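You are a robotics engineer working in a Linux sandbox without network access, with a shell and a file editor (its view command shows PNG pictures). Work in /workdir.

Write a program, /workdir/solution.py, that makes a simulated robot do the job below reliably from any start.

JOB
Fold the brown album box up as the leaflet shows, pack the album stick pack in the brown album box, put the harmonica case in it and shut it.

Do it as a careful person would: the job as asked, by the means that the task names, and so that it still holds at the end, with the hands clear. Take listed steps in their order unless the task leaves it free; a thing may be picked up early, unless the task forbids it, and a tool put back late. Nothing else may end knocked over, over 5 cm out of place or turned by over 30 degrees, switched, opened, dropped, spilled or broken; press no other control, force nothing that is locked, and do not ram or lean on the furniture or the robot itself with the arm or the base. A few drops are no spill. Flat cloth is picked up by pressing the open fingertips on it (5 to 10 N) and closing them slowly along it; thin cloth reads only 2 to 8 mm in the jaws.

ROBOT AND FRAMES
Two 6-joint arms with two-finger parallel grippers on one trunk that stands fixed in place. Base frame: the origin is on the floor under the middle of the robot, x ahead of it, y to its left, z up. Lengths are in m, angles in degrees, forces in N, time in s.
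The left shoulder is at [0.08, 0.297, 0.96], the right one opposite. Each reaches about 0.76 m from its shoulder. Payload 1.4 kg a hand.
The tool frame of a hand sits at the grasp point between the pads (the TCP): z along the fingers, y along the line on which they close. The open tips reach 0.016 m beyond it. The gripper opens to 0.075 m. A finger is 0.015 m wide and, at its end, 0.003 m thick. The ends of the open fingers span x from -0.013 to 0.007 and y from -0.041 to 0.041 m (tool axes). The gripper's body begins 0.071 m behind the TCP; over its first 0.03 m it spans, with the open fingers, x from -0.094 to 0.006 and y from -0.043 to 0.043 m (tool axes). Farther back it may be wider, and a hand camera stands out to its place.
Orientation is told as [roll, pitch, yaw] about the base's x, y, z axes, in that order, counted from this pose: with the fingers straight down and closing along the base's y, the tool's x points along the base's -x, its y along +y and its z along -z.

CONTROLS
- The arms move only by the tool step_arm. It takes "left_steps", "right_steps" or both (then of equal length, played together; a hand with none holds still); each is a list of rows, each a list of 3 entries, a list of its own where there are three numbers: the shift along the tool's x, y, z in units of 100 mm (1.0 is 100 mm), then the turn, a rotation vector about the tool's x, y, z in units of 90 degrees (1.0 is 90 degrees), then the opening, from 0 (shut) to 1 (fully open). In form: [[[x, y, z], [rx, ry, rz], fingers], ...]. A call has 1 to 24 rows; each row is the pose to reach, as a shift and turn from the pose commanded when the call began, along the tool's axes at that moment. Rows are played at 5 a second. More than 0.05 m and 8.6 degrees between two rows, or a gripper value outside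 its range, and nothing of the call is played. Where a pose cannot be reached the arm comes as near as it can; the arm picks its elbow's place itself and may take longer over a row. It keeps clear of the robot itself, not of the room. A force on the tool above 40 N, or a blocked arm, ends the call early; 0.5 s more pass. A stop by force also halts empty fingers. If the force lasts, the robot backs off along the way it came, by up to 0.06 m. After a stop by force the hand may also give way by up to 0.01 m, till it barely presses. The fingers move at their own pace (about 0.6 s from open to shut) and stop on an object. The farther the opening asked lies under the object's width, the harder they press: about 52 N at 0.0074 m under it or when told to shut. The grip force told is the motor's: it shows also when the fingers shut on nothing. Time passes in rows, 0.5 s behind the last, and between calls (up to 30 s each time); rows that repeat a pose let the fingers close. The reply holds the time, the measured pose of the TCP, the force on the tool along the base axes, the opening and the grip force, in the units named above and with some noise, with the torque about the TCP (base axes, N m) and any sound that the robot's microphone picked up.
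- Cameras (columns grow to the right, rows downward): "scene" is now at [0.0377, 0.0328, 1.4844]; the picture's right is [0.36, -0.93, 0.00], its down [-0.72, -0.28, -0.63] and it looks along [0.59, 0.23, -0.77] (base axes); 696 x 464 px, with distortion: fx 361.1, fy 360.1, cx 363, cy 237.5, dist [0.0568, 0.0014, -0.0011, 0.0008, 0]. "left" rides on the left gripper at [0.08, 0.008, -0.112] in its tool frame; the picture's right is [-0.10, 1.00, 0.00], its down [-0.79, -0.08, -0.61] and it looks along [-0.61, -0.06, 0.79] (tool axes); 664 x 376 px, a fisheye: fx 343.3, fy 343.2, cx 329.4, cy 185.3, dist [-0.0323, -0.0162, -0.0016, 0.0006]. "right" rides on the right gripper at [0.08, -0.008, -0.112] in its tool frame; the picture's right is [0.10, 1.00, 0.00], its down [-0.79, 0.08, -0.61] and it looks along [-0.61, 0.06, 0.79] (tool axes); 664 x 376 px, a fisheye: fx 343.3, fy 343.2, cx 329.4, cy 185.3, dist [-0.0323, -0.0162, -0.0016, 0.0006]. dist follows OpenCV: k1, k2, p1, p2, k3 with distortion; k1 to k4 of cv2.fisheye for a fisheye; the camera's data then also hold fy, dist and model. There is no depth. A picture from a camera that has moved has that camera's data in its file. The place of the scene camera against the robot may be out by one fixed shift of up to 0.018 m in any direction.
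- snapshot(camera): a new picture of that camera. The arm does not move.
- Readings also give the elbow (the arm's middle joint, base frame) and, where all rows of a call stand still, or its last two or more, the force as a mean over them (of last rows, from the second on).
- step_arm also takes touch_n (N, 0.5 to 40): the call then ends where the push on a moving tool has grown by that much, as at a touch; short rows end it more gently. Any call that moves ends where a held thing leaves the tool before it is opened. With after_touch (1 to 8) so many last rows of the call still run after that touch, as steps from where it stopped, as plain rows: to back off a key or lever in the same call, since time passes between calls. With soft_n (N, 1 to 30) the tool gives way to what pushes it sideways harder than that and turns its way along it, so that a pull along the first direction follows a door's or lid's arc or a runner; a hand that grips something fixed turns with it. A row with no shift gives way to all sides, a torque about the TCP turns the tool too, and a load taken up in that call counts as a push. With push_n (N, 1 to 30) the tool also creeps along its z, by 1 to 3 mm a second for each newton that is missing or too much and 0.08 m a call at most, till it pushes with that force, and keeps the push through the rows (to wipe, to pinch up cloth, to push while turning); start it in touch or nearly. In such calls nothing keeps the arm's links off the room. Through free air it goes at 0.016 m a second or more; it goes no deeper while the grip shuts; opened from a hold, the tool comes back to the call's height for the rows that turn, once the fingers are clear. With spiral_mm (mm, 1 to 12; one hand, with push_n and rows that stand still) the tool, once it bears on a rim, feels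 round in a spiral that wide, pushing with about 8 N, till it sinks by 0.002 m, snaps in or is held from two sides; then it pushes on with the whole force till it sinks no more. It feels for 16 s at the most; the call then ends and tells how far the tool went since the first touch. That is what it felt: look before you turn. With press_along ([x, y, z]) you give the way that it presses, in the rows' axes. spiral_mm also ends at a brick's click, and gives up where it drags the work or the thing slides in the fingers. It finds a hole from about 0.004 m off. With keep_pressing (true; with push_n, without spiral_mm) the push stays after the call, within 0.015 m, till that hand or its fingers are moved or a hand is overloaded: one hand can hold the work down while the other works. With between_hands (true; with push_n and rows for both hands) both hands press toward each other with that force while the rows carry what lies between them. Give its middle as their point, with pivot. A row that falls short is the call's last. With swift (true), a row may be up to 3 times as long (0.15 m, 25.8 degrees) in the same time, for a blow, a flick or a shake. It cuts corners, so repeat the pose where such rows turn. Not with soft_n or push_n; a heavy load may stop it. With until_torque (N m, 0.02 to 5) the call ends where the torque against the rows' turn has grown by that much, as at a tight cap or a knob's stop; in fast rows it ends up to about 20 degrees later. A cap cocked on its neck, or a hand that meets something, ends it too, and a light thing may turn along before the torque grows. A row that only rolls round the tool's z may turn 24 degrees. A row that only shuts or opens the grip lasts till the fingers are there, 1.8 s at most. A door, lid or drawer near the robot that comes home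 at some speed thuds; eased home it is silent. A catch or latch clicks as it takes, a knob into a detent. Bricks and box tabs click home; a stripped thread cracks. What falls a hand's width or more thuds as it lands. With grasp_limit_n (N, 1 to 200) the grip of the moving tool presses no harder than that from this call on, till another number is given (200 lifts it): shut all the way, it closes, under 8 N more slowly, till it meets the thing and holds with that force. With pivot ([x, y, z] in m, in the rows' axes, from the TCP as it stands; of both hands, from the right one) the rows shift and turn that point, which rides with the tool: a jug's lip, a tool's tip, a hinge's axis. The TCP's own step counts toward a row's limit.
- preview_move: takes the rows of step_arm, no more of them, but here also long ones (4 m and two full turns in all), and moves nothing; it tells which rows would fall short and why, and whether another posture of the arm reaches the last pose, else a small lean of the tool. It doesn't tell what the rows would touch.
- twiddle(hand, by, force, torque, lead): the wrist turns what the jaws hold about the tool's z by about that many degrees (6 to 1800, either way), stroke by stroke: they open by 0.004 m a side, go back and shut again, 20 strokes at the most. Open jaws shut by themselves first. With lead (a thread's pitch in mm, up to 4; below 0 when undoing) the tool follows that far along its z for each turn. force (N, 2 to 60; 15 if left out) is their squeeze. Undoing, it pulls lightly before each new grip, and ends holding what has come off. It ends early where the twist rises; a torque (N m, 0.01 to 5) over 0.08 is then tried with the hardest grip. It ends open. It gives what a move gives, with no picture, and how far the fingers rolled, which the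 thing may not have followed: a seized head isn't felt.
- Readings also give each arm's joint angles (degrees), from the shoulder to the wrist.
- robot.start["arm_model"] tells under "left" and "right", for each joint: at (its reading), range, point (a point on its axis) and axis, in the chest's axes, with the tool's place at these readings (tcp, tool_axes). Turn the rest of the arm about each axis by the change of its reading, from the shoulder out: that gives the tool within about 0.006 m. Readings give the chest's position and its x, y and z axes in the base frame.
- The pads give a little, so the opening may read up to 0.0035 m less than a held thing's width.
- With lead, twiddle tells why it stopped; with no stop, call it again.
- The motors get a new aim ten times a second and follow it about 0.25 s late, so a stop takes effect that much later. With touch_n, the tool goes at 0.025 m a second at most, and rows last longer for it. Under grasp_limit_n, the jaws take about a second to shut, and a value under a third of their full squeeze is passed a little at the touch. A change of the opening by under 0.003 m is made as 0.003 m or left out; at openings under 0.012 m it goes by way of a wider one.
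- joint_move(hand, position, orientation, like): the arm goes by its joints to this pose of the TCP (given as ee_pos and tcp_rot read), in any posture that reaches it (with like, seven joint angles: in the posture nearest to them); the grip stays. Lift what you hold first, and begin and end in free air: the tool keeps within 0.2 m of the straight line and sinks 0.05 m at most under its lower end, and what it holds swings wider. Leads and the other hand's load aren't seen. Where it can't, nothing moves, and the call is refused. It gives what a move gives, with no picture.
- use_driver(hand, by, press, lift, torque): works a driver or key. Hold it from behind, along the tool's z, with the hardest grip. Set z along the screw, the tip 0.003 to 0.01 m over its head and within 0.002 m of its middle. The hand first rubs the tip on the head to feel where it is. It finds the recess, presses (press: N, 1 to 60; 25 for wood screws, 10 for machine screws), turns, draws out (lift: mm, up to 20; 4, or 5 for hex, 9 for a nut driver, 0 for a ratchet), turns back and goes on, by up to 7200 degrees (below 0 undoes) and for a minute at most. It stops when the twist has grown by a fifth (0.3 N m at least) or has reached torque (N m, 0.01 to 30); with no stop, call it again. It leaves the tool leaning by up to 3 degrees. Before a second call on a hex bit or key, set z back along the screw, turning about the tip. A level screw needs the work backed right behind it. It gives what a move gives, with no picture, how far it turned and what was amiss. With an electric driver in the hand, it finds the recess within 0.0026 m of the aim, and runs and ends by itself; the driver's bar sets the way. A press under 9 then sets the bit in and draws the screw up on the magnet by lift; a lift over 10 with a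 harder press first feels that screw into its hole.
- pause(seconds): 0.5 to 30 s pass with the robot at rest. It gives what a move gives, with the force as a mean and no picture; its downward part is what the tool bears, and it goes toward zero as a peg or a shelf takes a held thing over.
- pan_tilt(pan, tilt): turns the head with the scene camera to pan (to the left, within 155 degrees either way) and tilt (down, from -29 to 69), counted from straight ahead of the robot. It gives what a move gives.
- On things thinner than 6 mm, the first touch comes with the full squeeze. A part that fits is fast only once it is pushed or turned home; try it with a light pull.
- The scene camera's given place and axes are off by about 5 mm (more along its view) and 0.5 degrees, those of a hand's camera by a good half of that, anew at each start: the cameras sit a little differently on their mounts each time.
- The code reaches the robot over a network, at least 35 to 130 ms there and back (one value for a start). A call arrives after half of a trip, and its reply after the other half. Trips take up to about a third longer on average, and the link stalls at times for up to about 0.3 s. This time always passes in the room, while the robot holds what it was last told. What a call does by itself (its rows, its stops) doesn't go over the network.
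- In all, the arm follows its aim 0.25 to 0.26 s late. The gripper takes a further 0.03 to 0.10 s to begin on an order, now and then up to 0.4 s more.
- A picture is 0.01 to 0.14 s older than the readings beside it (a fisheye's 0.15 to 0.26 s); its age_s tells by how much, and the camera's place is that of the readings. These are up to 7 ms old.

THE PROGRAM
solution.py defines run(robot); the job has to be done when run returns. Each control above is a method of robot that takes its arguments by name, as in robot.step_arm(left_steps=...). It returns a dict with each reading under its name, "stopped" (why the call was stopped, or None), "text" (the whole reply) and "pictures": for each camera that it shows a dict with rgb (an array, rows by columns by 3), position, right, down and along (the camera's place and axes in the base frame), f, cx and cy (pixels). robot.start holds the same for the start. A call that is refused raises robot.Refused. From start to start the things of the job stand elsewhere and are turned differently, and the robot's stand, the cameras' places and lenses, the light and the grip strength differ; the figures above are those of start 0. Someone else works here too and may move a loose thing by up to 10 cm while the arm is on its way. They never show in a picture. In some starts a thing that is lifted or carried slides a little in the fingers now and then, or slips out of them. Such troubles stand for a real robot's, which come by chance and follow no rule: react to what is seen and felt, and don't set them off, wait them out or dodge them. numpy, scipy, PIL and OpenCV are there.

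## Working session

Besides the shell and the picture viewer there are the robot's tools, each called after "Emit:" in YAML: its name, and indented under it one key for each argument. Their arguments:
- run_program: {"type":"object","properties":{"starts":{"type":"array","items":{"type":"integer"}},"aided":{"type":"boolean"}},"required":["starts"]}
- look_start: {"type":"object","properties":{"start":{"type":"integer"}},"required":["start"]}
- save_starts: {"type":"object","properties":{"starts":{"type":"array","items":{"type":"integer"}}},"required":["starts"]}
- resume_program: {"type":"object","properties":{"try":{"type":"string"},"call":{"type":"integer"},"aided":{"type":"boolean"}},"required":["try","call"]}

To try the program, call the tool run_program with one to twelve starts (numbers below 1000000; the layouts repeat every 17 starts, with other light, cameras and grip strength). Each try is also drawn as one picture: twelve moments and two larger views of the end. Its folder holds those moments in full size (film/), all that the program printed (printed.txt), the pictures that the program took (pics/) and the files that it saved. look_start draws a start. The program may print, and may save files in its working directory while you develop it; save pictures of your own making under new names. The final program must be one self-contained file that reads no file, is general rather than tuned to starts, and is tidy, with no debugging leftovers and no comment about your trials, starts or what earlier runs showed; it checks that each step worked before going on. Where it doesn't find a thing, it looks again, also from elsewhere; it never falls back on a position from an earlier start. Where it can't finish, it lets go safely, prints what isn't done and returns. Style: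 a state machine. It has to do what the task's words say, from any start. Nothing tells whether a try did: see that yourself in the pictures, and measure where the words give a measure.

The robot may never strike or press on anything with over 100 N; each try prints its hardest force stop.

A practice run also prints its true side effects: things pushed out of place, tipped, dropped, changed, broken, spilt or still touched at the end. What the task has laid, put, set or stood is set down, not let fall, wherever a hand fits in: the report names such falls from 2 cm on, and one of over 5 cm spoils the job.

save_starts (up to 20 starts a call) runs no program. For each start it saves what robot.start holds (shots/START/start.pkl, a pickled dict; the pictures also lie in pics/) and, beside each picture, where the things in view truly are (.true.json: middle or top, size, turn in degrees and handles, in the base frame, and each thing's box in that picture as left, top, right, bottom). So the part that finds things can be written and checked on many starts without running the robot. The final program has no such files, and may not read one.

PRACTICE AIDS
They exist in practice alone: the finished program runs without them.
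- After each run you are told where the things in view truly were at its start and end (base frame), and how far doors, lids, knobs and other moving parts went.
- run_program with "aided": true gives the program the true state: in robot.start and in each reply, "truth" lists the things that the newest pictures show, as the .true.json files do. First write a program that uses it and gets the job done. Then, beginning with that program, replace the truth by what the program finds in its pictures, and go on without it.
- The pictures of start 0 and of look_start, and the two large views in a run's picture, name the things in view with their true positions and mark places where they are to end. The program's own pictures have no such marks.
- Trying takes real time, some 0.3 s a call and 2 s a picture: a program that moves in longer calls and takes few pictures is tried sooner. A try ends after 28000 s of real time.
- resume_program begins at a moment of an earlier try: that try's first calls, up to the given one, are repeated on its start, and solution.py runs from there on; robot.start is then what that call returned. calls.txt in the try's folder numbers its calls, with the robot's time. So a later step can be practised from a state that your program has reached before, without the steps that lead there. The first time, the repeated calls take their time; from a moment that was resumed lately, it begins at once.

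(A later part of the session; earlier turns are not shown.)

```bash
cd /workdir/dev; cat src/30_est.py src/40_arm.py
```

```text
# ---------------------------------------------------------------- pictures

def finger_outline(sign):
    """Points and directions along the contour of a fully open fingertip, in the tool frame."""
    corners = np.array([(-23.8, 37.8, -6), (-6, 37.8, 16), (5.4, 37.8, 16), (5.4, 40.7, 16), (5.4, 44.7, -6)])
    corners = corners * (1, sign, 1) / 1000
    shares = (np.linspace(0, 0.85, 9), np.linspace(0.2, 0.8, 7), np.linspace(0.4, 0.6, 3), np.linspace(0.12, 1, 12))
    steps = np.diff(corners, axis=0)
    return (np.vstack([c + np.outer(k, d) for c, d, k in zip(corners, steps, shares)]),
            np.vstack([np.tile(d, (len(k), 1)) for d, k in zip(steps, shares)]))


def paint_hull(mask, camera, corners):
    i, j = np.triu_indices(len(corners), 1)
    k = np.linspace(0, 1, 6)[:, None, None]
    points = (corners[i] * k + corners[j] * (1 - k)).reshape(-1, 3)
    points = points[(points - camera.place) @ camera.axes[2] > 0.005]
    if len(points) > 2:
        cv2.fillConvexPoly(mask, cv2.convexHull(camera.project(points).astype(np.int32)), 1)


def hand_hulls(width):
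    w = width / 2
    finger = np.array([(0.006, w, 0.017), (-0.008, w, 0.017), (0.006, w + 0.003, 0.017), (-0.008, w + 0.003, 0.017),
                       (0.006, w, -0.062), (-0.09, w, -0.062), (0.006, w + 0.019, -0.062), (-0.09, w + 0.01, -0.062)])
    reach = max(0.045, w + 0.02)
    body = np.array([(x, y, z) for x in (-0.094, 0.007) for y in (-reach, reach) for z in (-0.068, -0.1)])
    return [finger, finger * (1, -1, 1), body]


CUBE = np.array([(x, y, z) for x in (-1, 1) for y in (-1, 1) for z in (-1, 1)], float)
PLATFORM = (np.array([-0.3, -0.43, 0.80]), np.array([0.168, 0.43, 0.895]))


def step_along(image, blind, pixels, normals, reach, least):
    """For each pixel, how far along its normal the image falls most steeply, and whether it does at all."""
    k = np.arange(-reach - 2, reach + 2.01, 0.5)
    grid = pixels[:, None] + normals[:, None] * k[None, :, None]
    aside = (normals[:, ::-1] * (1.5, -1.5))[:, None]
    profile = (sample(image, grid) + sample(image, grid + aside) + sample(image, grid - aside)) / 3
    fall = np.where(sample(blind, grid[:, 3:-3]) > 0, 0, profile[:, :-6] - profile[:, 6:])
    k = k[3:-3]
    best = np.clip(np.argmax(fall * (1 - 0.3 * (k / (reach + 1)) ** 2), 1), 1, len(k) - 2)
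    a, b, c = (fall[np.arange(len(best)), best + i] for i in (-1, 0, 1))
    shift = k[best] + np.clip(0.25 * (a - c) / np.minimum(a - 2 * b + c, -1e-6), -0.5, 0.5)
    return shift, (b > least) & (a > 0) & (c > 0)


class View:
    """One picture with the arms' readings at that time."""

    def __init__(self, name, picture, arms):
        self.name, self.picture, self.arms = name, picture, arms
        self.rgb = cv2.GaussianBlur(picture["rgb"].astype(np.float32), (0, 0), 0.7)
        self.brown = (self.rgb[..., 0] - self.rgb[..., 2]) / (self.rgb.sum(2) + 25)
        self.blind = None


# ---------------------------------------------------------------- what is known of the arms, cameras and card

class Belief:
    """Kalman filter over the errors of arms and cameras, the card's place and its creases' angles."""

    FLEX = np.array([0, 0.03, 0.02, 0.4, 0.9, 0.7])       # degrees a N m that the readings miss
    PLAY = np.array([0.2, 0.05, 0.02, 0.05, 0.05, 0.04])   # degrees that a link trails its motor
    ARM = ([(0, s) for s in (1, 1.5, 2, 3.5, 1.5, 3.5)]                              # joint zeros
           + [(0, 12), (0, 6), (0, 4), (0, 0.4), (-0.7, 0.6), (0, 0.3)]              # root
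           + [(0, s) for s in (2.3, 2.3, 3.6, 0.3, 0.3, 0.3)]                        # camera mount
           + [(-0.4, 0.2), (0, 0.8), (-1.8, 0.9)])                                   # lens
    SCENE = [(0, s) for s in (12, 12, 14, 0.6, 0.6, 0.6, 0.5)]
    JITTER = (0.35, 0.35, 0.35, 0.1, 0.1, 0.1)

    def __init__(self, start):
        blocks = {"left": self.ARM, "right": self.ARM, "scene": self.SCENE, "box": [(0, 1)] * 3,
                  "creases": [(0, 0.05)] * len(CREASES), "jitter": [(0, s) for s in self.JITTER]}
        ends = np.cumsum([len(b) for b in blocks.values()])
        self.part = {name: np.arange(end - len(b), end) for (name, b), end in zip(blocks.items(), ends)}
        prior = np.array(sum(blocks.values(), []), float)
        self.x, self.cov = prior[:, 0].copy(), np.diag(prior[:, 1] ** 2)
        self.mount = {}
        for hand in ROOT:
            picture, R = start["pictures"][hand], from_rpy(start[hand + "_tcp_rot"])
            axes = np.array([picture["right"], picture["down"], picture["along"]], float)
            self.mount[hand] = ((np.array(picture["position"]) - start[hand + "_ee_pos"]) @ R, axes @ R)

    # -- the card

    @property
    def box(self):
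        return self.x[self.part["box"]]

    def angles(self, x=None):
        return dict(zip(CREASES, (self.x if x is None else x)[self.part["creases"]]))

    def frames(self, x=None):
        x = self.x if x is None else x
        return CARD.frames(x[self.part["box"]], self.angles(x))

    def slot(self, crease):
        return self.part["creases"][CREASES.index(crease)]

    def reset(self, index, value, spread):
        index = np.atleast_1d(index)
        self.x[index] = value
        self.cov[index, :] = self.cov[:, index] = 0
        self.cov[index, index] = np.square(spread)

    def loosen(self, index, spread):
        self.cov[index, index] += np.square(spread)

    # -- the arms

    def link_error(self, hand, q, lag, load, x=None):
        zeros = (self.x if x is None else x)[self.part[hand][:6]]
        return zeros + self.FLEX * (gravity_torque(hand, q) + load) - self.PLAY * lag

    def root_error(self, hand, x=None):
        e = (self.x if x is None else x)[self.part[hand][6:12]]
        return e[:3] / 1000, rot(e[3:])

    def true_tool(self, hand, q, lag, load, x=None):
        p, R = forward(hand, q + self.link_error(hand, q, lag, load, x))[:2]
        shift, turn = self.root_error(hand, x)
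        return ROOT[hand] + shift + turn @ (p - ROOT[hand]), turn @ R

    def link_angles(self, hand, p, R):
        """Angles of the links that put the tool truly at this pose, and the arm's slack."""
        shift, turn = self.root_error(hand)
        return inverse(hand, ROOT[hand] + (p - ROOT[hand] - shift) @ turn, turn.T @ R)

    # -- the cameras

    def camera(self, view, x=None):
        """The camera of a view and, for a hand's camera, the tool's pose."""
        x = self.x if x is None else x
        e, jitter, picture = x[self.part[view.name]], x[self.part["jitter"]], view.picture
        if view.name == "scene":
            axes = np.array([picture["right"], picture["down"], picture["along"]], float)
            place = np.array(picture["position"]) + (e[:3] + jitter[:3]) / 1000
            return Camera(picture, place, rot(e[3:6] + jitter[3:] / 5) @ axes, (e[6], 0, 0)), None
        p, R = self.true_tool(view.name, *view.arms[view.name][:3], x)
        p, R = p + jitter[:3] / 1000, rot(jitter[3:]) @ R
        place, axes = self.mount[view.name]
        place = p + R @ (place + e[12:15] @ axes / 1000)
        return Camera(picture, place, rot(e[15:18]).T @ axes @ R.T, e[18:21]), (p, R)

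    def admit(self, view):
        """Starts work on a new picture and marks the pixels that the robot covers."""
        self.reset(self.part["jitter"], 0, self.JITTER)
        camera, _ = self.camera(view)
        mask = np.zeros(view.brown.shape, np.uint8)
        for hand, (q, lag, load, width) in view.arms.items():
            p, R = self.true_tool(hand, q, lag, load)
            for hull in hand_hulls(width):
                paint_hull(mask, camera, hull @ R.T + p)
            joints = forward(hand, q)[2]
            limbs = [(joints[0] - EZ * 0.06, joints[1]), (joints[1], joints[2]), (joints[2], joints[3])]
            if hand != view.name:
                limbs += [(joints[3], joints[4]), (joints[4], p + R @ (-0.044, 0, -0.11))]
                paint_hull(mask, camera, np.vstack([CUBE * 0.025 + (0.08, 0, -0.12), (-0.04, 0, -0.14)]) @ R.T + p)
            for a, b in limbs[:2 if hand == view.name else None]:
                paint_hull(mask, camera, np.vstack([a + CUBE * 0.036, b + CUBE * 0.036]))
        low, high = PLATFORM
        for y in np.linspace(low[1], high[1], 9)[:-1]:
            corners = [(x, y + dy, z) for x in (0.0, high[0]) for dy in (0, high[1] / 4) for z in (low[2], high[2])]
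            paint_hull(mask, camera, np.array(corners))
        if camera.fisheye:
            rows, columns = np.indices(mask.shape)
            mask[np.hypot(columns - camera.middle[0], rows - camera.middle[1]) > 335] = 1
        view.blind = cv2.dilate(mask, np.ones((7, 7), np.uint8)).astype(np.float32)

    def solve(self, residual, used, start, scale):
        """Robust iterated update from the present belief; gives the new state and its covariance."""
        x = start.copy()
        for _ in range(3):
            r = residual(x)
            J = np.empty((len(r), len(used)))
            for k, i in enumerate(used):
                y = x.copy()
                y[i] += 0.01
                J[:, k] = (residual(y) - r) / 0.01
            weight = 1 / (1 + (r / scale) ** 2) / max(scale, 0.8) ** 2
            info = J.T @ (J * weight[:, None])
            gain = self.cov[:, used] @ np.linalg.inv(np.eye(len(used)) + info @ self.cov[np.ix_(used, used)])
            x = self.x + gain @ (info @ (x - self.x)[used] - J.T @ (weight * r))
        cov = self.cov - gain @ info @ self.cov[used]
        return x, (cov + cov.T) / 2

    def fit_fingers(self, view):
        """Learns how a hand's camera is mounted from the open fingertips in its picture."""
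        camera, (p, R) = self.camera(view)
        red = view.rgb[..., 0] / 200
        level = np.log(red + 0.05)
        shifts = np.stack(np.meshgrid(*[np.arange(-18, 19.0)] * 2), -1).reshape(-1, 1, 2)
        found = []
        for sign in (1, -1):
            points, along = finger_outline(sign)
            pixels = camera.project(points @ R.T + p)
            normals = unit((camera.project((points + along * 0.01) @ R.T + p) - pixels)[:, ::-1] * (1, -1))
            normals *= np.sign(((pixels - pixels.mean(0)) * normals).sum())
            rise = sample(level, pixels + shifts + normals * 2) - sample(level, pixels + shifts - normals * 2)
            score = np.minimum(rise, 0.6).mean(1)
            if score.max() < 0.45:
                return False
            pixels = pixels + shifts[score.argmax()]
            shift, ok = step_along(red, np.zeros_like(red), pixels, -normals, 3, 0.06)
            found.append((points[ok], (pixels - normals * shift[:, None])[ok], normals[ok]))
        points, targets, normals = (np.vstack(a) for a in zip(*found))

        def residual(x):
            seen, (p, R) = self.camera(view, x)
            return ((seen.project(points @ R.T + p) - targets) * normals).sum(1)

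        x = self.x
        for scale in (10, 2, 1):
            x, cov = self.solve(residual, self.part[view.name][12:], x, scale)
        if np.median(abs(residual(x))) > 0.5:
            return False
        self.x, self.cov = x, cov
        return True

    def unknowns(self, view):
        loose = [i for i in self.part["creases"] if self.cov[i, i] > 0.01]
        return np.concatenate([self.part[view.name], self.part["box"], self.part["jitter"], loose]).astype(int)

    def align(self, view, span):
        """Slides and turns the card's contour over the picture; gives pixel pairs for the best overlay."""
        camera, _ = self.camera(view)
        which, pixels, normals, free = CARD.contours(self.frames(), camera)
        which, pixels, normals = which[free], pixels[free], normals[free]
        level = cv2.GaussianBlur(np.clip((view.brown - 0.09) / 0.05, -1, 1) * (1 - view.blind), (0, 0), 2.5)
        shifts = np.stack(np.meshgrid(*[np.arange(-span, span + 1, 4.0)] * 2), -1).reshape(-1, 1, 2)
        best = (-np.inf, None)
        for turn in np.arange(-6, 6.1, 2):
            turned = (pixels - camera.middle) @ rot(EZ * turn)[:2, :2] + camera.middle
            at, n = turned[::3] + shifts, normals[::3] * 5
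            score = ((sample(level, at - n) - sample(level, at + n)) * camera.inside(at)).sum(1)
            if score.max() > best[0]:
                best = (score.max(), turned + shifts[score.argmax()])
        return which, best[1], normals

    def fit_card(self, view, reaches, span=0):
        """Fits the card's contour to a picture; gives the state, its covariance and the share that fits."""
        used, x, cov, share = self.unknowns(view), self.x, self.cov, 0.0

        def residual(x):
            return ((self.camera(view, x)[0].project(CARD.points(self.frames(x), which)) - targets) * normals).sum(1)

        if span:
            which, targets, normals = self.align(view, span)
            x, cov = self.solve(residual, used, x, 10)
        for reach in reaches:
            which, pixels, normals, free = CARD.contours(self.frames(x), self.camera(view, x)[0])
            free &= sample(view.blind, pixels) == 0
            if free.sum() < 20:
                return self.x, self.cov, 0.0, 0
            which, pixels, normals = which[free], pixels[free], normals[free]
            shift, ok = step_along(view.brown, view.blind, pixels, normals, reach, 0.05)
            which, targets, normals = which[ok], (pixels + normals * shift[:, None])[ok], normals[ok]
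            x, cov = self.solve(residual, used, x, 0.25 * reach)
            share = (abs(residual(x)) < 1.2).sum() / len(ok)
        return x, cov, share, len(ok)


# ---------------------------------------------------------------- moving the arms

class Pose:
    """A point of the tool at a place, with the tool's axes, its opening and the push that it is to give."""

    def __init__(self, at, R, width, point=TIP, push=(0, 0, 0), twist=(0, 0, 0), aim=None):
        self.at, self.R, self.width, self.point = np.asarray(at, float), R, width, np.asarray(point, float)
        self.push, self.twist = np.asarray(push, float), np.asarray(twist, float)
        self.aim = width if aim is None else aim        # the opening that is asked for

    @property
    def tcp(self):
        return self.at - self.R @ self.point

    def but(self, **changes):
        fields = dict(vars(self), aim=None) if "width" in changes else vars(self)
        return Pose(**{**fields, **changes})

    def towards(self, other, k):
        mixed = {name: value + (getattr(other, name) - value) * k for name, value in vars(self).items()}
        return Pose(**{**mixed, "R": self.R @ rot(rotvec(self.R.T @ other.R) * k)})


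class Arm:
    """Turns true poses into commands that allow for the soft joints and their friction."""

    def __init__(self, hand, rig):
        self.hand, self.rig = hand, rig
        self.stiction = np.array([0.15, 0.3, 0.35, 0.45, 0.45, 0.3])
        self.command = self.read()
        self.opening = min(FULL_OPEN, self.width)
        self.drift = np.zeros(6)
        self.push, self.twist, self.load = np.zeros(3), np.zeros(3), np.zeros(6)

    def read(self):
        return np.array(self.rig.reply[self.hand + "_ee_pos"]), from_rpy(self.rig.reply[self.hand + "_tcp_rot"])

    @property
    def q(self):
        return inverse(self.hand, *self.read())[0]

    @property
    def width(self):
        return self.rig.reply[self.hand + "_gripper_width"]

    def friction(self, q, load=0):
        return self.stiction + 0.07 * abs(gravity_torque(self.hand, q) + load) / STIFFNESS

    def strain(self):
        return inverse(self.hand, *self.command)[0] - self.q

    def state(self):
        q = self.q
        lag = np.clip((self.strain() + self.load / STIFFNESS) / self.friction(q, self.load), -1, 1)
        return q, lag, self.load, self.width

    def tool(self):
        return self.rig.belief.true_tool(self.hand, *self.state()[:3])

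    def here(self, point=TIP):
        p, R = self.tool()
        return Pose(p + R @ point, R, self.width, point, self.push, self.twist, self.opening)

    def felt(self, point=TIP):
        """The push that the tool gives at this point, from how far the joints trail their commands."""
        q = self.q
        p, R, points, axes = forward(self.hand, q)
        friction = self.friction(q, self.load)
        lever = np.cross(axes, p + R @ point - points) / (STIFFNESS * friction)[:, None]
        return np.linalg.lstsq(lever, self.strain() / friction - self.drift, rcond=None)[0]

    def motor_angles(self, pose):
        """The readings at which the tool truly has this pose, and the load on the joints there."""
        belief = self.rig.belief
        q = belief.link_angles(self.hand, pose.tcp, pose.R)[0]
        p, R, points, axes = forward(self.hand, q)
        load = -(np.cross(axes, p + R @ pose.point - points) @ pose.push + axes @ pose.twist)
        return q - belief.link_error(self.hand, q, 0, load), load

    def plan(self, way, speed, spin, start=None):
        """Commands, five a second, along straight lines through the poses of `way`."""
        last = start or self.here(way[0].point)
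        before, rows, (p0, R0) = self.motor_angles(last)[0], [], self.command
        for goal in way:
            count = max(np.linalg.norm(goal.at - last.at) / speed, np.linalg.norm(rotvec(last.R.T @ goal.R)) / spin,
                        np.linalg.norm(goal.push - last.push) / 25, 0.01)
            count = int(np.ceil(count * 5))
            for k in range(1, count + 1):
                pose = last.towards(goal, k / count)
                q, self.load = self.motor_angles(pose)
                self.drift = np.clip(self.drift + (q - before) / 0.1, -1, 1)
                give = self.drift * (self.friction(q, self.load) + Belief.PLAY) - self.load / STIFFNESS
                p, R = forward(self.hand, q + give)[:2]
                turn = rotvec(R0.T @ R)
                parts = int(max(np.linalg.norm(p - p0) / 0.047, np.linalg.norm(turn) / 8.3)) + 1
                rows += [(p0 + (p - p0) * j / parts, R0 @ rot(turn * j / parts), pose.aim) for j in range(1, parts + 1)]
                before, p0, R0 = q, p, R
            last = goal
        self.push, self.twist = last.push, last.twist
        return rows

    def glide(self, *way, speed=0.08, spin=35, dwell=0, start=None, **options):
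        rows = self.plan(way, speed, spin, start)
        return self.rig.play({self: rows + rows[-1:] * dwell}, **options)

    def jump(self, pose):
        """A quick move by the joints, through free air."""
        before, q = self.q, self.motor_angles(pose)[0]
        self.drift = np.clip((q - before) / 0.5, -1, 1)
        p, R = forward(self.hand, q + self.drift * self.friction(q))[:2]
        self.rig.call("joint_move", hand=self.hand, position=p.tolist(), orientation=to_rpy(R).tolist())
        self.push, self.twist, self.load = np.zeros(3), np.zeros(3), np.zeros(6)
        self.command = self.read() if self.rig.reply["stopped"] else (p, R)
        if not self.rig.reply["stopped"]:
            excess = np.clip(self.strain() * self.drift - self.friction(q), -0.3, 0.3)
            self.stiction = np.maximum(self.stiction + 0.15 * excess * (abs(q - before) > 3), 0.05)
        return not self.rig.reply["stopped"]


class Rig:
    """The robot with its latest readings."""

    def __init__(self, robot):
        self.robot, self.reply = robot, robot.start
        self.belief = Belief(robot.start)
        self.arms = {hand: Arm(hand, self) for hand in ROOT}

    def call(self, control, **arguments):
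        self.reply = {**self.reply, **getattr(self.robot, control)(**arguments)}
        return self.reply

    def play(self, plans, **options):
        """Sends planned commands; tells whether all of them were played."""
        length = max(len(rows) for rows in plans.values())
        for first in range(0, length, 24):
            parts = {arm: (rows + rows[-1:] * length)[first:min(first + 24, length)] for arm, rows in plans.items()}
            steps = {}
            for arm, rows in parts.items():
                p0, R0 = arm.command
                steps[arm.hand + "_steps"] = [[((p - p0) @ R0 * 10).tolist(), (rotvec(R0.T @ R) / 90).tolist(),
                                               float(np.clip(aim / FULL_OPEN, 0, 1))] for p, R, aim in rows]
            reply = self.call("step_arm", **steps, **options)
            cut_short = reply["stopped"] or "out of reach" in reply["text"]
            for arm, rows in parts.items():
                arm.command, arm.opening = (arm.read() if cut_short else rows[-1][:2]), rows[-1][2]
            if cut_short:
                return False
        return True

    def view(self, name):
        picture = self.call("snapshot", camera=name)["pictures"][name]
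        view = View(name, picture, {hand: arm.state() for hand, arm in self.arms.items()})
        self.belief.admit(view)
        return view
```

```bash
cd /workdir/dev; cat dbg.py xp.py pinch.py e4.py e6.py
```

```text
# ---- development helpers
import json, pickle, os, time
np.set_printoptions(precision=1, suppress=True, linewidth=220)
LOG = open('log.txt', 'w') if os.path.exists('solution.py') and not os.path.exists('dev') else None
def P(*a): print(*a, file=LOG, flush=True)
TN = {'left side':'side L','right side':'side R','left front ear':'front ear L','right front ear':'front ear R','left back ear':'back ear L','right back ear':'back ear R','front wall':'front','wall top':'top','inner wall':'inner','back wall':'back','lid':'lid','lid flap':'flap','left lid wing':'wing L','right lid wing':'wing R'}
def things(tr):
    if not tr: return {}
    tr = tr['things'] if isinstance(tr, dict) else tr
    return {t['name'].replace('brown album box', '').strip() or 'box': t for t in tr}
def short(n): return ''.join(w[0] for w in n.split()) if ' ' in n else n
def tstate(r):
    T = things(r.get('truth'))
    return ' '.join('%s=%.0f' % (short(TN[k]), t['now']) for k, t in sorted(T.items()) if 'now' in t and abs(t['now']) > 0.7) + (' box(%.0f,%.0f,%.0f,z%.0f,t%s)' % (T['box']['centre'][0]*1e3, T['box']['centre'][1]*1e3, T['box']['yaw'], T['box']['centre'][2]*1e3-741, T['box']['tilt']) if 'box' in T else '')
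def bstate(b): return ' '.join('%s=%.0f' % (short(k), a) for k, a in b.angles().items() if abs(a) > 0.7) + ' box%s' % b.box
def overlay(b, view, sc=1, x=None):
    im = cv2.resize(view.picture['rgb'][:, :, ::-1], None, fx=sc, fy=sc, interpolation=cv2.INTER_CUBIC)
    sel, uv, nr, bg = CARD.contours(b.frames(x), b.camera(view, x)[0])
    m = cv2.resize(view.blind.astype(np.uint8), None, fx=sc, fy=sc); cv2.drawContours(im, cv2.findContours(m, cv2.RETR_LIST, cv2.CHAIN_APPROX_NONE)[0], -1, (255, 0, 0), 1)
    for p, k in zip(uv, bg): cv2.circle(im, tuple(np.round(((p+.5)*sc-.5)*16).astype(int)), 12, (0, 0, 255) if k else (0, 255, 0), -1, cv2.LINE_AA, 4)
    return im if view.name == 'scene' else cv2.rotate(im, cv2.ROTATE_180)
_call = Rig.call
def _counted(self, control, **k):
    self.n = getattr(self, 'n', 0) + 1; r = _call(self, control, **k)
    if r['stopped']: P('  STOP', self.n, control, r['stopped'])
    for l in r['text'].split('\n'):
        if 'out of reach' in l or 'ound' in l or 'hear' in l: P('  TEXT', self.n, l[:200])
    return r
Rig.call = _counted

def ori(az, tilt=0, roll=0, side=0): return rot(EZ*az) @ rot(EX*side) @ rot(-EY*tilt) @ rot(EZ*roll) @ DOWN
def W(b, x, y, z):
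    F = b.frames(); return F[1][0] + F[0][0] @ np.array([x, y, z]) / 1000
def inbox(b, p):
    F = b.frames(); return (p - F[1][0]) @ F[0][0] * 1000
SEEN = {}
def look(rig, name, save=False):
    b = rig.belief; v = rig.view(name); k = SEEN.get(name, 0); SEEN[name] = k + 1
    if name != 'scene' and not SEEN.get(name + 'f') and rig.arms[name].width > 0.074: SEEN[name + 'f'] = b.fit_fingers(v)
    x, cov, share, n = b.fit_card(v, (10, 6, 3, 3) if k == 0 else (8, 4, 3), 44 if k < 3 else 0)
    if share > 0.6: b.x, b.cov = x, cov
    else: P('  look', name, 'share %.2f' % share, n)
    if save: cv2.imwrite('v%03d_%s.png' % (rig.n, name), overlay(b, v))
    return v
def park(rig, h):
    s = np.sign(ROOT[h][1]); rig.arms[h].jump(Pose(ROOT[h] + [0.16, 0.22 * s, 0.03], ori(50 * s), 0.075))
def setup(robot, hands=('left',)):
    rig = Rig(robot); b = rig.belief; T = things(robot.start['truth'])['box']
    b.reset(b.part['box'], [T['centre'][0] * 1e3, T['centre'][1] * 1e3, T['yaw']], [2, 2, 0.7])
    for h in ROOT: rig.arms[h].jump(rig.arms[h].here().but(at=rig.arms[h].here().at + EZ * 0.005))
    for h in hands:
        park(rig, 'left' if h == 'right' else 'right')
        for (x, y, z), tilt, roll, side in (((-10, 30, 150), 10, 0, 0), ((-30, -20, 110), 20, 70, 10), ((-20, 60, 120), 0, -70, -10), ((-10, -40, 90), 30, -20, 0)):
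            t = W(b, x, y, z); t[0] = max(t[0], 0.33); v = t - ROOT[h]; az = np.arctan2(v[1], v[0]) / RAD
            rig.arms[h].jump(Pose(t, ori(az, tilt + (15 if h == 'right' else 0), roll, side), 0.075)); rig.call('pause', seconds=0.5); look(rig, h)
    return rig, b
PIV = {'lid flap': (0, 283.7), 'wall top': (0, -130.6), 'front wall': (0, -81.7), 'back wall': (0, 81.7), 'lid': (0, 130.6), 'left side': (-96.6, 0), 'right side': (96.6, 0)}
def truepose(T):
    ks = [k for k in PIV if k in T and abs(T[k]['pivot'][2] - 0.7415) < 0.0016]
    A = np.array([(0, 0)] + [PIV[k] for k in ks]) @ [1, 1j]; Bq = np.array([T['box']['centre'][:2]] + [T[k]['pivot'][:2] for k in ks]) @ [1e3, 1e3j]
    z = ((Bq - Bq.mean()) * np.conj(A - A.mean())).sum() + 6000 * np.exp(1j * T['box']['yaw'] * RAD); z /= abs(z); c = Bq.mean() - z * A.mean()
    return np.array([c.real, c.imag, np.angle(z) / RAD])
def mirror(rig, box=False):
    """copy the true angles (and the box's place) into the belief"""
    b = rig.belief; T = things(rig.reply.get('truth'))
    for k, t in T.items():
        if 'now' in t: b.reset(b.slot(TN[k]), t['now'], 0.05 if abs(t['now']) < 0.3 else 0.5)
    if box and 'box' in T:
        if not hasattr(rig, 'off'): rig.off = b.box - truepose(T)
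        b.reset(b.part['box'], truepose(T) + rig.off, [1, 1, 0.4])
LEN = {'flap': 43.3, 'side': 49.2, 'wing': 42.2, 'inner': 49}
class Pinch:
    def __init__(s, b, crease, along, flip, lean, d):
        par, h, out, _ = PANELS[crease]; F = b.frames(); i = NAMES.index(par); R, o = F[0][i], F[1][i]
        s.u = R @ [*out, 0]; s.a = np.cross(s.u, EZ); s.H = o + R @ np.array([*h, 1.5]) / 1000 + s.a * along / 1000
        s.L, s.d, s.sg = LEN[crease.split()[0]] / 1000, d / 1000, -flip
        s.Rv = rot(s.u * lean) @ np.array([-flip * s.a, flip * s.u, -EZ]).T
        s.B = s.H - s.u * (s.d + 0.003) + EZ * 0.0015; s.xt = 0.005 if s.Rv[2, 0] < -0.02 else -0.006 if s.Rv[2, 0] > 0.02 else 0
    def pB(s, w): return (s.xt, s.sg * (w / 2 + 0.003), TIP_Z)
    def pose(s, th, w, up=0, push=0, aim=None, twist=0, inward=0):
        return Pose(s.B + EZ * up, rot(s.a * th) @ s.Rv, w, s.pB(w), -EZ * push - s.u * inward, -s.a * twist, aim)
    def edge(s, phi, r=None):
        e = s.H + rot(s.a * phi) @ (s.u * (r or s.L) - EZ * 0.0015) - s.B; return e @ s.u, e[2]
    def follow(s, phi, h0, r=None):
        x, z = s.edge(phi, r); w = np.sqrt(x * x + z * z - h0 * h0); return (np.arctan2(z, x) - np.arctan2(h0, w)) / RAD, w - 0.003
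    def lifted(s, th, h0):
        ph = np.arange(0, 170.); t = np.array([s.follow(f, h0)[0] for f in ph]); k = np.argmax(t >= min(th, t.max())); return ph[k], s.follow(ph[k], h0)[1]
LEN = {'flap': 43.3, 'side': 49.2, 'wing': 42.2}
class Pinch:
    def __init__(s, b, crease, along, flip, lean, d):
        par, h, out, _ = PANELS[crease]; F = b.frames(); i = NAMES.index(par); R, o = F[0][i], F[1][i]
        s.u = R @ [*out, 0]; s.a = np.cross(s.u, EZ); s.H = o + R @ np.array([*h, 1.5]) / 1000 + s.a * along / 1000
        s.L, s.d, s.sg = LEN[crease.split()[0]] / 1000, d / 1000, -flip
        s.Rv = rot(s.u * lean) @ np.array([-flip * s.a, flip * s.u, -EZ]).T
        s.B = s.H - s.u * (s.d + 0.003) + EZ * 0.0015; s.xt = 0.005 if s.Rv[2, 0] < -0.02 else -0.006 if s.Rv[2, 0] > 0.02 else 0
    def pB(s, w): return (s.xt, s.sg * (w / 2 + 0.003), TIP_Z)
    def pose(s, th, w, up=0, push=0, aim=None, twist=0, inward=0):
        return Pose(s.B + EZ * up, rot(s.a * th) @ s.Rv, w, s.pB(w), -EZ * push - s.u * inward, -s.a * twist, aim)
    def edge(s, phi, r=None):
        e = s.H + rot(s.a * phi) @ (s.u * (r or s.L) - EZ * 0.0015) - s.B; return e @ s.u, e[2]
    def follow(s, phi, h0, r=None):
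        x, z = s.edge(phi, r); w = np.sqrt(x * x + z * z - h0 * h0); return (np.arctan2(z, x) - np.arctan2(h0, w)) / RAD, w - 0.003
    def lifted(s, th, h0):
        ph = np.arange(0, 170.); t = np.array([s.follow(f, h0)[0] for f in ph]); k = np.argmax(t >= min(th, t.max())); return ph[k], s.follow(ph[k], h0)[1]
def run(robot):
    rig, b = setup(robot); arm = rig.arms['left']; yaw = things(robot.start['truth'])['box']['yaw']
    for crease, along, top in {2: (('flap', 0, 30), ('wing R', 12, 30)), 22: (('side R', 0, 25), ('wing R', 12, 25))}[yaw]:
        flip = max((min(joint_room('left', q.tcp, q.R) for q in (Pinch(b, crease, along, f, 0, 22).pose(t, 0.07) for t in (0, 15, top))), f) for f in (1, -1))[1]
        def rep(tag):
            pB = p.pB(arm.width); h = arm.here(pB); A = arm.here((p.xt, -p.sg * arm.width / 2, TIP_Z)).at - p.H; Bv = h.at - p.H
            P(rig.n, tag, 'B', np.array([Bv @ p.u, Bv[2] + 0.0015]) * 1e3, 'A', np.array([A @ p.u, A[2] + 0.0015]) * 1e3, 'th %.1f w %.1f g %.0f' % (rotvec(h.R @ p.Rv.T) @ p.a, arm.width * 1e3, rig.reply['left_grip_force']), np.array(rig.reply['left_contact_force']), tstate(rig.reply))
        p = Pinch(b, crease, along, flip, 0, 22); L = p.L * 1e3
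        arm.jump(p.pose(-2.3, 0.075, 0.09)); rig.call('pause', seconds=0.5); look(rig, 'left'); phi = 0
        for k in range(7):
            d = min(75 - L * cos(phi) - 1.5 * sin(phi) - 7, L + 7); iron = d > L + 3
            p = Pinch(b, crease, along, flip, 0, d); arm.glide(p.pose(-2.3, 0.075, 0.012 + p.L * sin(phi)), dwell=1); look(rig, 'left')
            p = Pinch(b, crease, along, flip, 0, d); last = p.pose(-2.3, 0.075, 0, 4, twist=0.15); arm.glide(p.pose(-2.3, 0.075, 0.008)); arm.glide(last, speed=0.02); rep('touch %d d %.0f' % (k, d))
            p.B[:2] = arm.here(p.pB(arm.width)).at[:2]
            if iron:
                for ph, r in ((95, 20), (120, 25), (150, 32), (168, 38), (176, 38), (184, 38)):
                    th, w = p.follow(ph, 0, r / 1000); g = p.pose(th, w, 0, 15 if ph < 170 else 22); arm.glide(g, start=last, speed=0.03, dwell=2, grasp_limit_n=30); last = g; rep('  iron %d th %.0f w %.0f' % (ph, th, w * 1e3))
                for ph in (175, 165, 150, 135):
                    g = Pose(p.H + rot(p.a * ph) @ (p.u * 0.038 - EZ * 0.0015), p.Rv, 0.02, (p.xt, -p.sg * 0.0115, TIP_Z)); arm.glide(g, dwell=3); rep('  force at %d' % ph)
                arm.glide(g.but(at=g.at + p.u * 0.02 + EZ * 0.04))
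            else:
                N, Fd, Pin = (16, 24, 7) if phi < 8 else (13, 20, 4)
                h0 = max(0, p.edge(phi)[1] + 0.003); th, w = p.follow(phi, h0); g0 = p.pose(-2.3, 0.075, 0, Fd, twist=0.25); g = p.pose(th, w, 0, Fd, w - 0.02, twist=0.25, inward=Pin)
                arm.glide(g0, g, dwell=4, start=last, grasp_limit_n=N); last = g; rep('  squeeze w %.0f' % (w * 1e3))
                for th in (top / 2, top):
                    ph, w = p.lifted(th, h0); g = p.pose(th, w, 0, Fd + N * sin(th) * 0.7, w - 0.02, inward=Pin); arm.glide(g, start=last, spin=25); last = g; rep('  phi %d th %.0f w %.0f' % (ph, th, w * 1e3))
                if ph - th > 40 or arm.width < w - 0.008 and phi > 15:
                    for w in np.linspace(arm.width, 0.012, 3)[1:]:
                        g = p.pose(th, w, 0, Fd); arm.glide(g, start=last, dwell=2); last = g; rep('  toggle w %.0f' % (w * 1e3))
                g = p.pose(th, 0.075, 0, 8); arm.glide(g, dwell=2, start=last); g2 = p.pose(0, 0.075, 0, 2); arm.glide(g2, p.pose(0, 0.075, 0.03), start=g)
            rig.view('left'); mirror(rig); phi = b.angles()[crease]; b.loosen(b.part['box'], [2, 2, 1]); rep('residual')
            if iron: break
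        arm.glide(p.pose(0, 0.075, 0.09)); look(rig, 'left', True); rep('off')
    park(rig, 'left'); rig.view('scene'); P(tstate(rig.reply))
def run(robot):
    rig, b = setup(robot); arm = rig.arms['left']; mirror(rig, True); top = 18
    for crease, along, lean in (('side L', 0, 0), ('side R', 0, 15), ('wing R', 12, 0), ('wing L', -12, 15), ('flap', 0, 25), ('inner', 0, 0)):
        _, flip, lean = max((min(joint_room('left', q.tcp, q.R) for q in (Pinch(b, crease, along, f, l, 22).pose(t, 0.07) for t in (0, top))), f, l) for f in (1, -1) for l in (lean, -lean)); P(crease, _, flip, lean)
        def rep(tag):
            pB = p.pB(arm.width); h = arm.here(pB); A = arm.here((p.xt, -p.sg * arm.width / 2, TIP_Z)).at - p.H; Bv = h.at - p.H
            P(rig.n, tag, 'B', np.array([Bv @ p.u, Bv[2] + 0.0015]) * 1e3, 'A', np.array([A @ p.u, A[2] + 0.0015]) * 1e3, 'th %.1f w %.1f g %.0f' % (rotvec(h.R @ p.Rv.T) @ p.a, arm.width * 1e3, rig.reply['left_grip_force']), ' '.join(x for x in tstate(rig.reply).split() if x.startswith((short(crease), 'box', 'top'))))
        p = Pinch(b, crease, along, flip, lean, 22); L = p.L * 1e3; d = 75 - L - 7
        arm.jump(p.pose(-2.3, 0.075, 0.09)); rig.call('pause', seconds=0.5); look(rig, 'left')
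        for N, Fd, Pin in ((3, 7, 1), (6, 10, 2), (10, 15, 4), (14, 20, 6)):
            p = Pinch(b, crease, along, flip, lean, d); last = p.pose(-2.3, 0.075, 0, 3, twist=0.12); arm.glide(p.pose(-2.3, 0.075, 0.008)); arm.glide(last, speed=0.02)
            p.B[:2] = arm.here(p.pB(arm.width)).at[:2]
            th, w = p.follow(0, 0); g0 = p.pose(-2.3, 0.075, 0, Fd, twist=0.2); g = p.pose(th, w, 0, Fd, w - 0.02, twist=0.2, inward=Pin)
            arm.glide(g0, g, dwell=6, start=last, grasp_limit_n=N); last = g; rep(' N %d squeeze' % N)
            for th in (6, top):
                ph, w = p.lifted(th, 0); g = p.pose(th, w, 0, Fd + N * sin(th) * 0.7, w - 0.02, inward=Pin); arm.glide(g, start=last, spin=25); last = g; rep('   phi %d w %.0f' % (ph, w * 1e3))
            mirror(rig); got = b.angles()[crease]
            g = p.pose(th, 0.075, 0, 5); arm.glide(g, dwell=2, start=last); arm.glide(p.pose(0, 0.075, 0, 1), p.pose(0, 0.075, 0.03), start=g); mirror(rig, True)
            if got > 8: break
        arm.glide(p.pose(0, 0.075, 0.09)); rep('off')
    park(rig, 'left'); rig.view('scene'); P(tstate(rig.reply))
```

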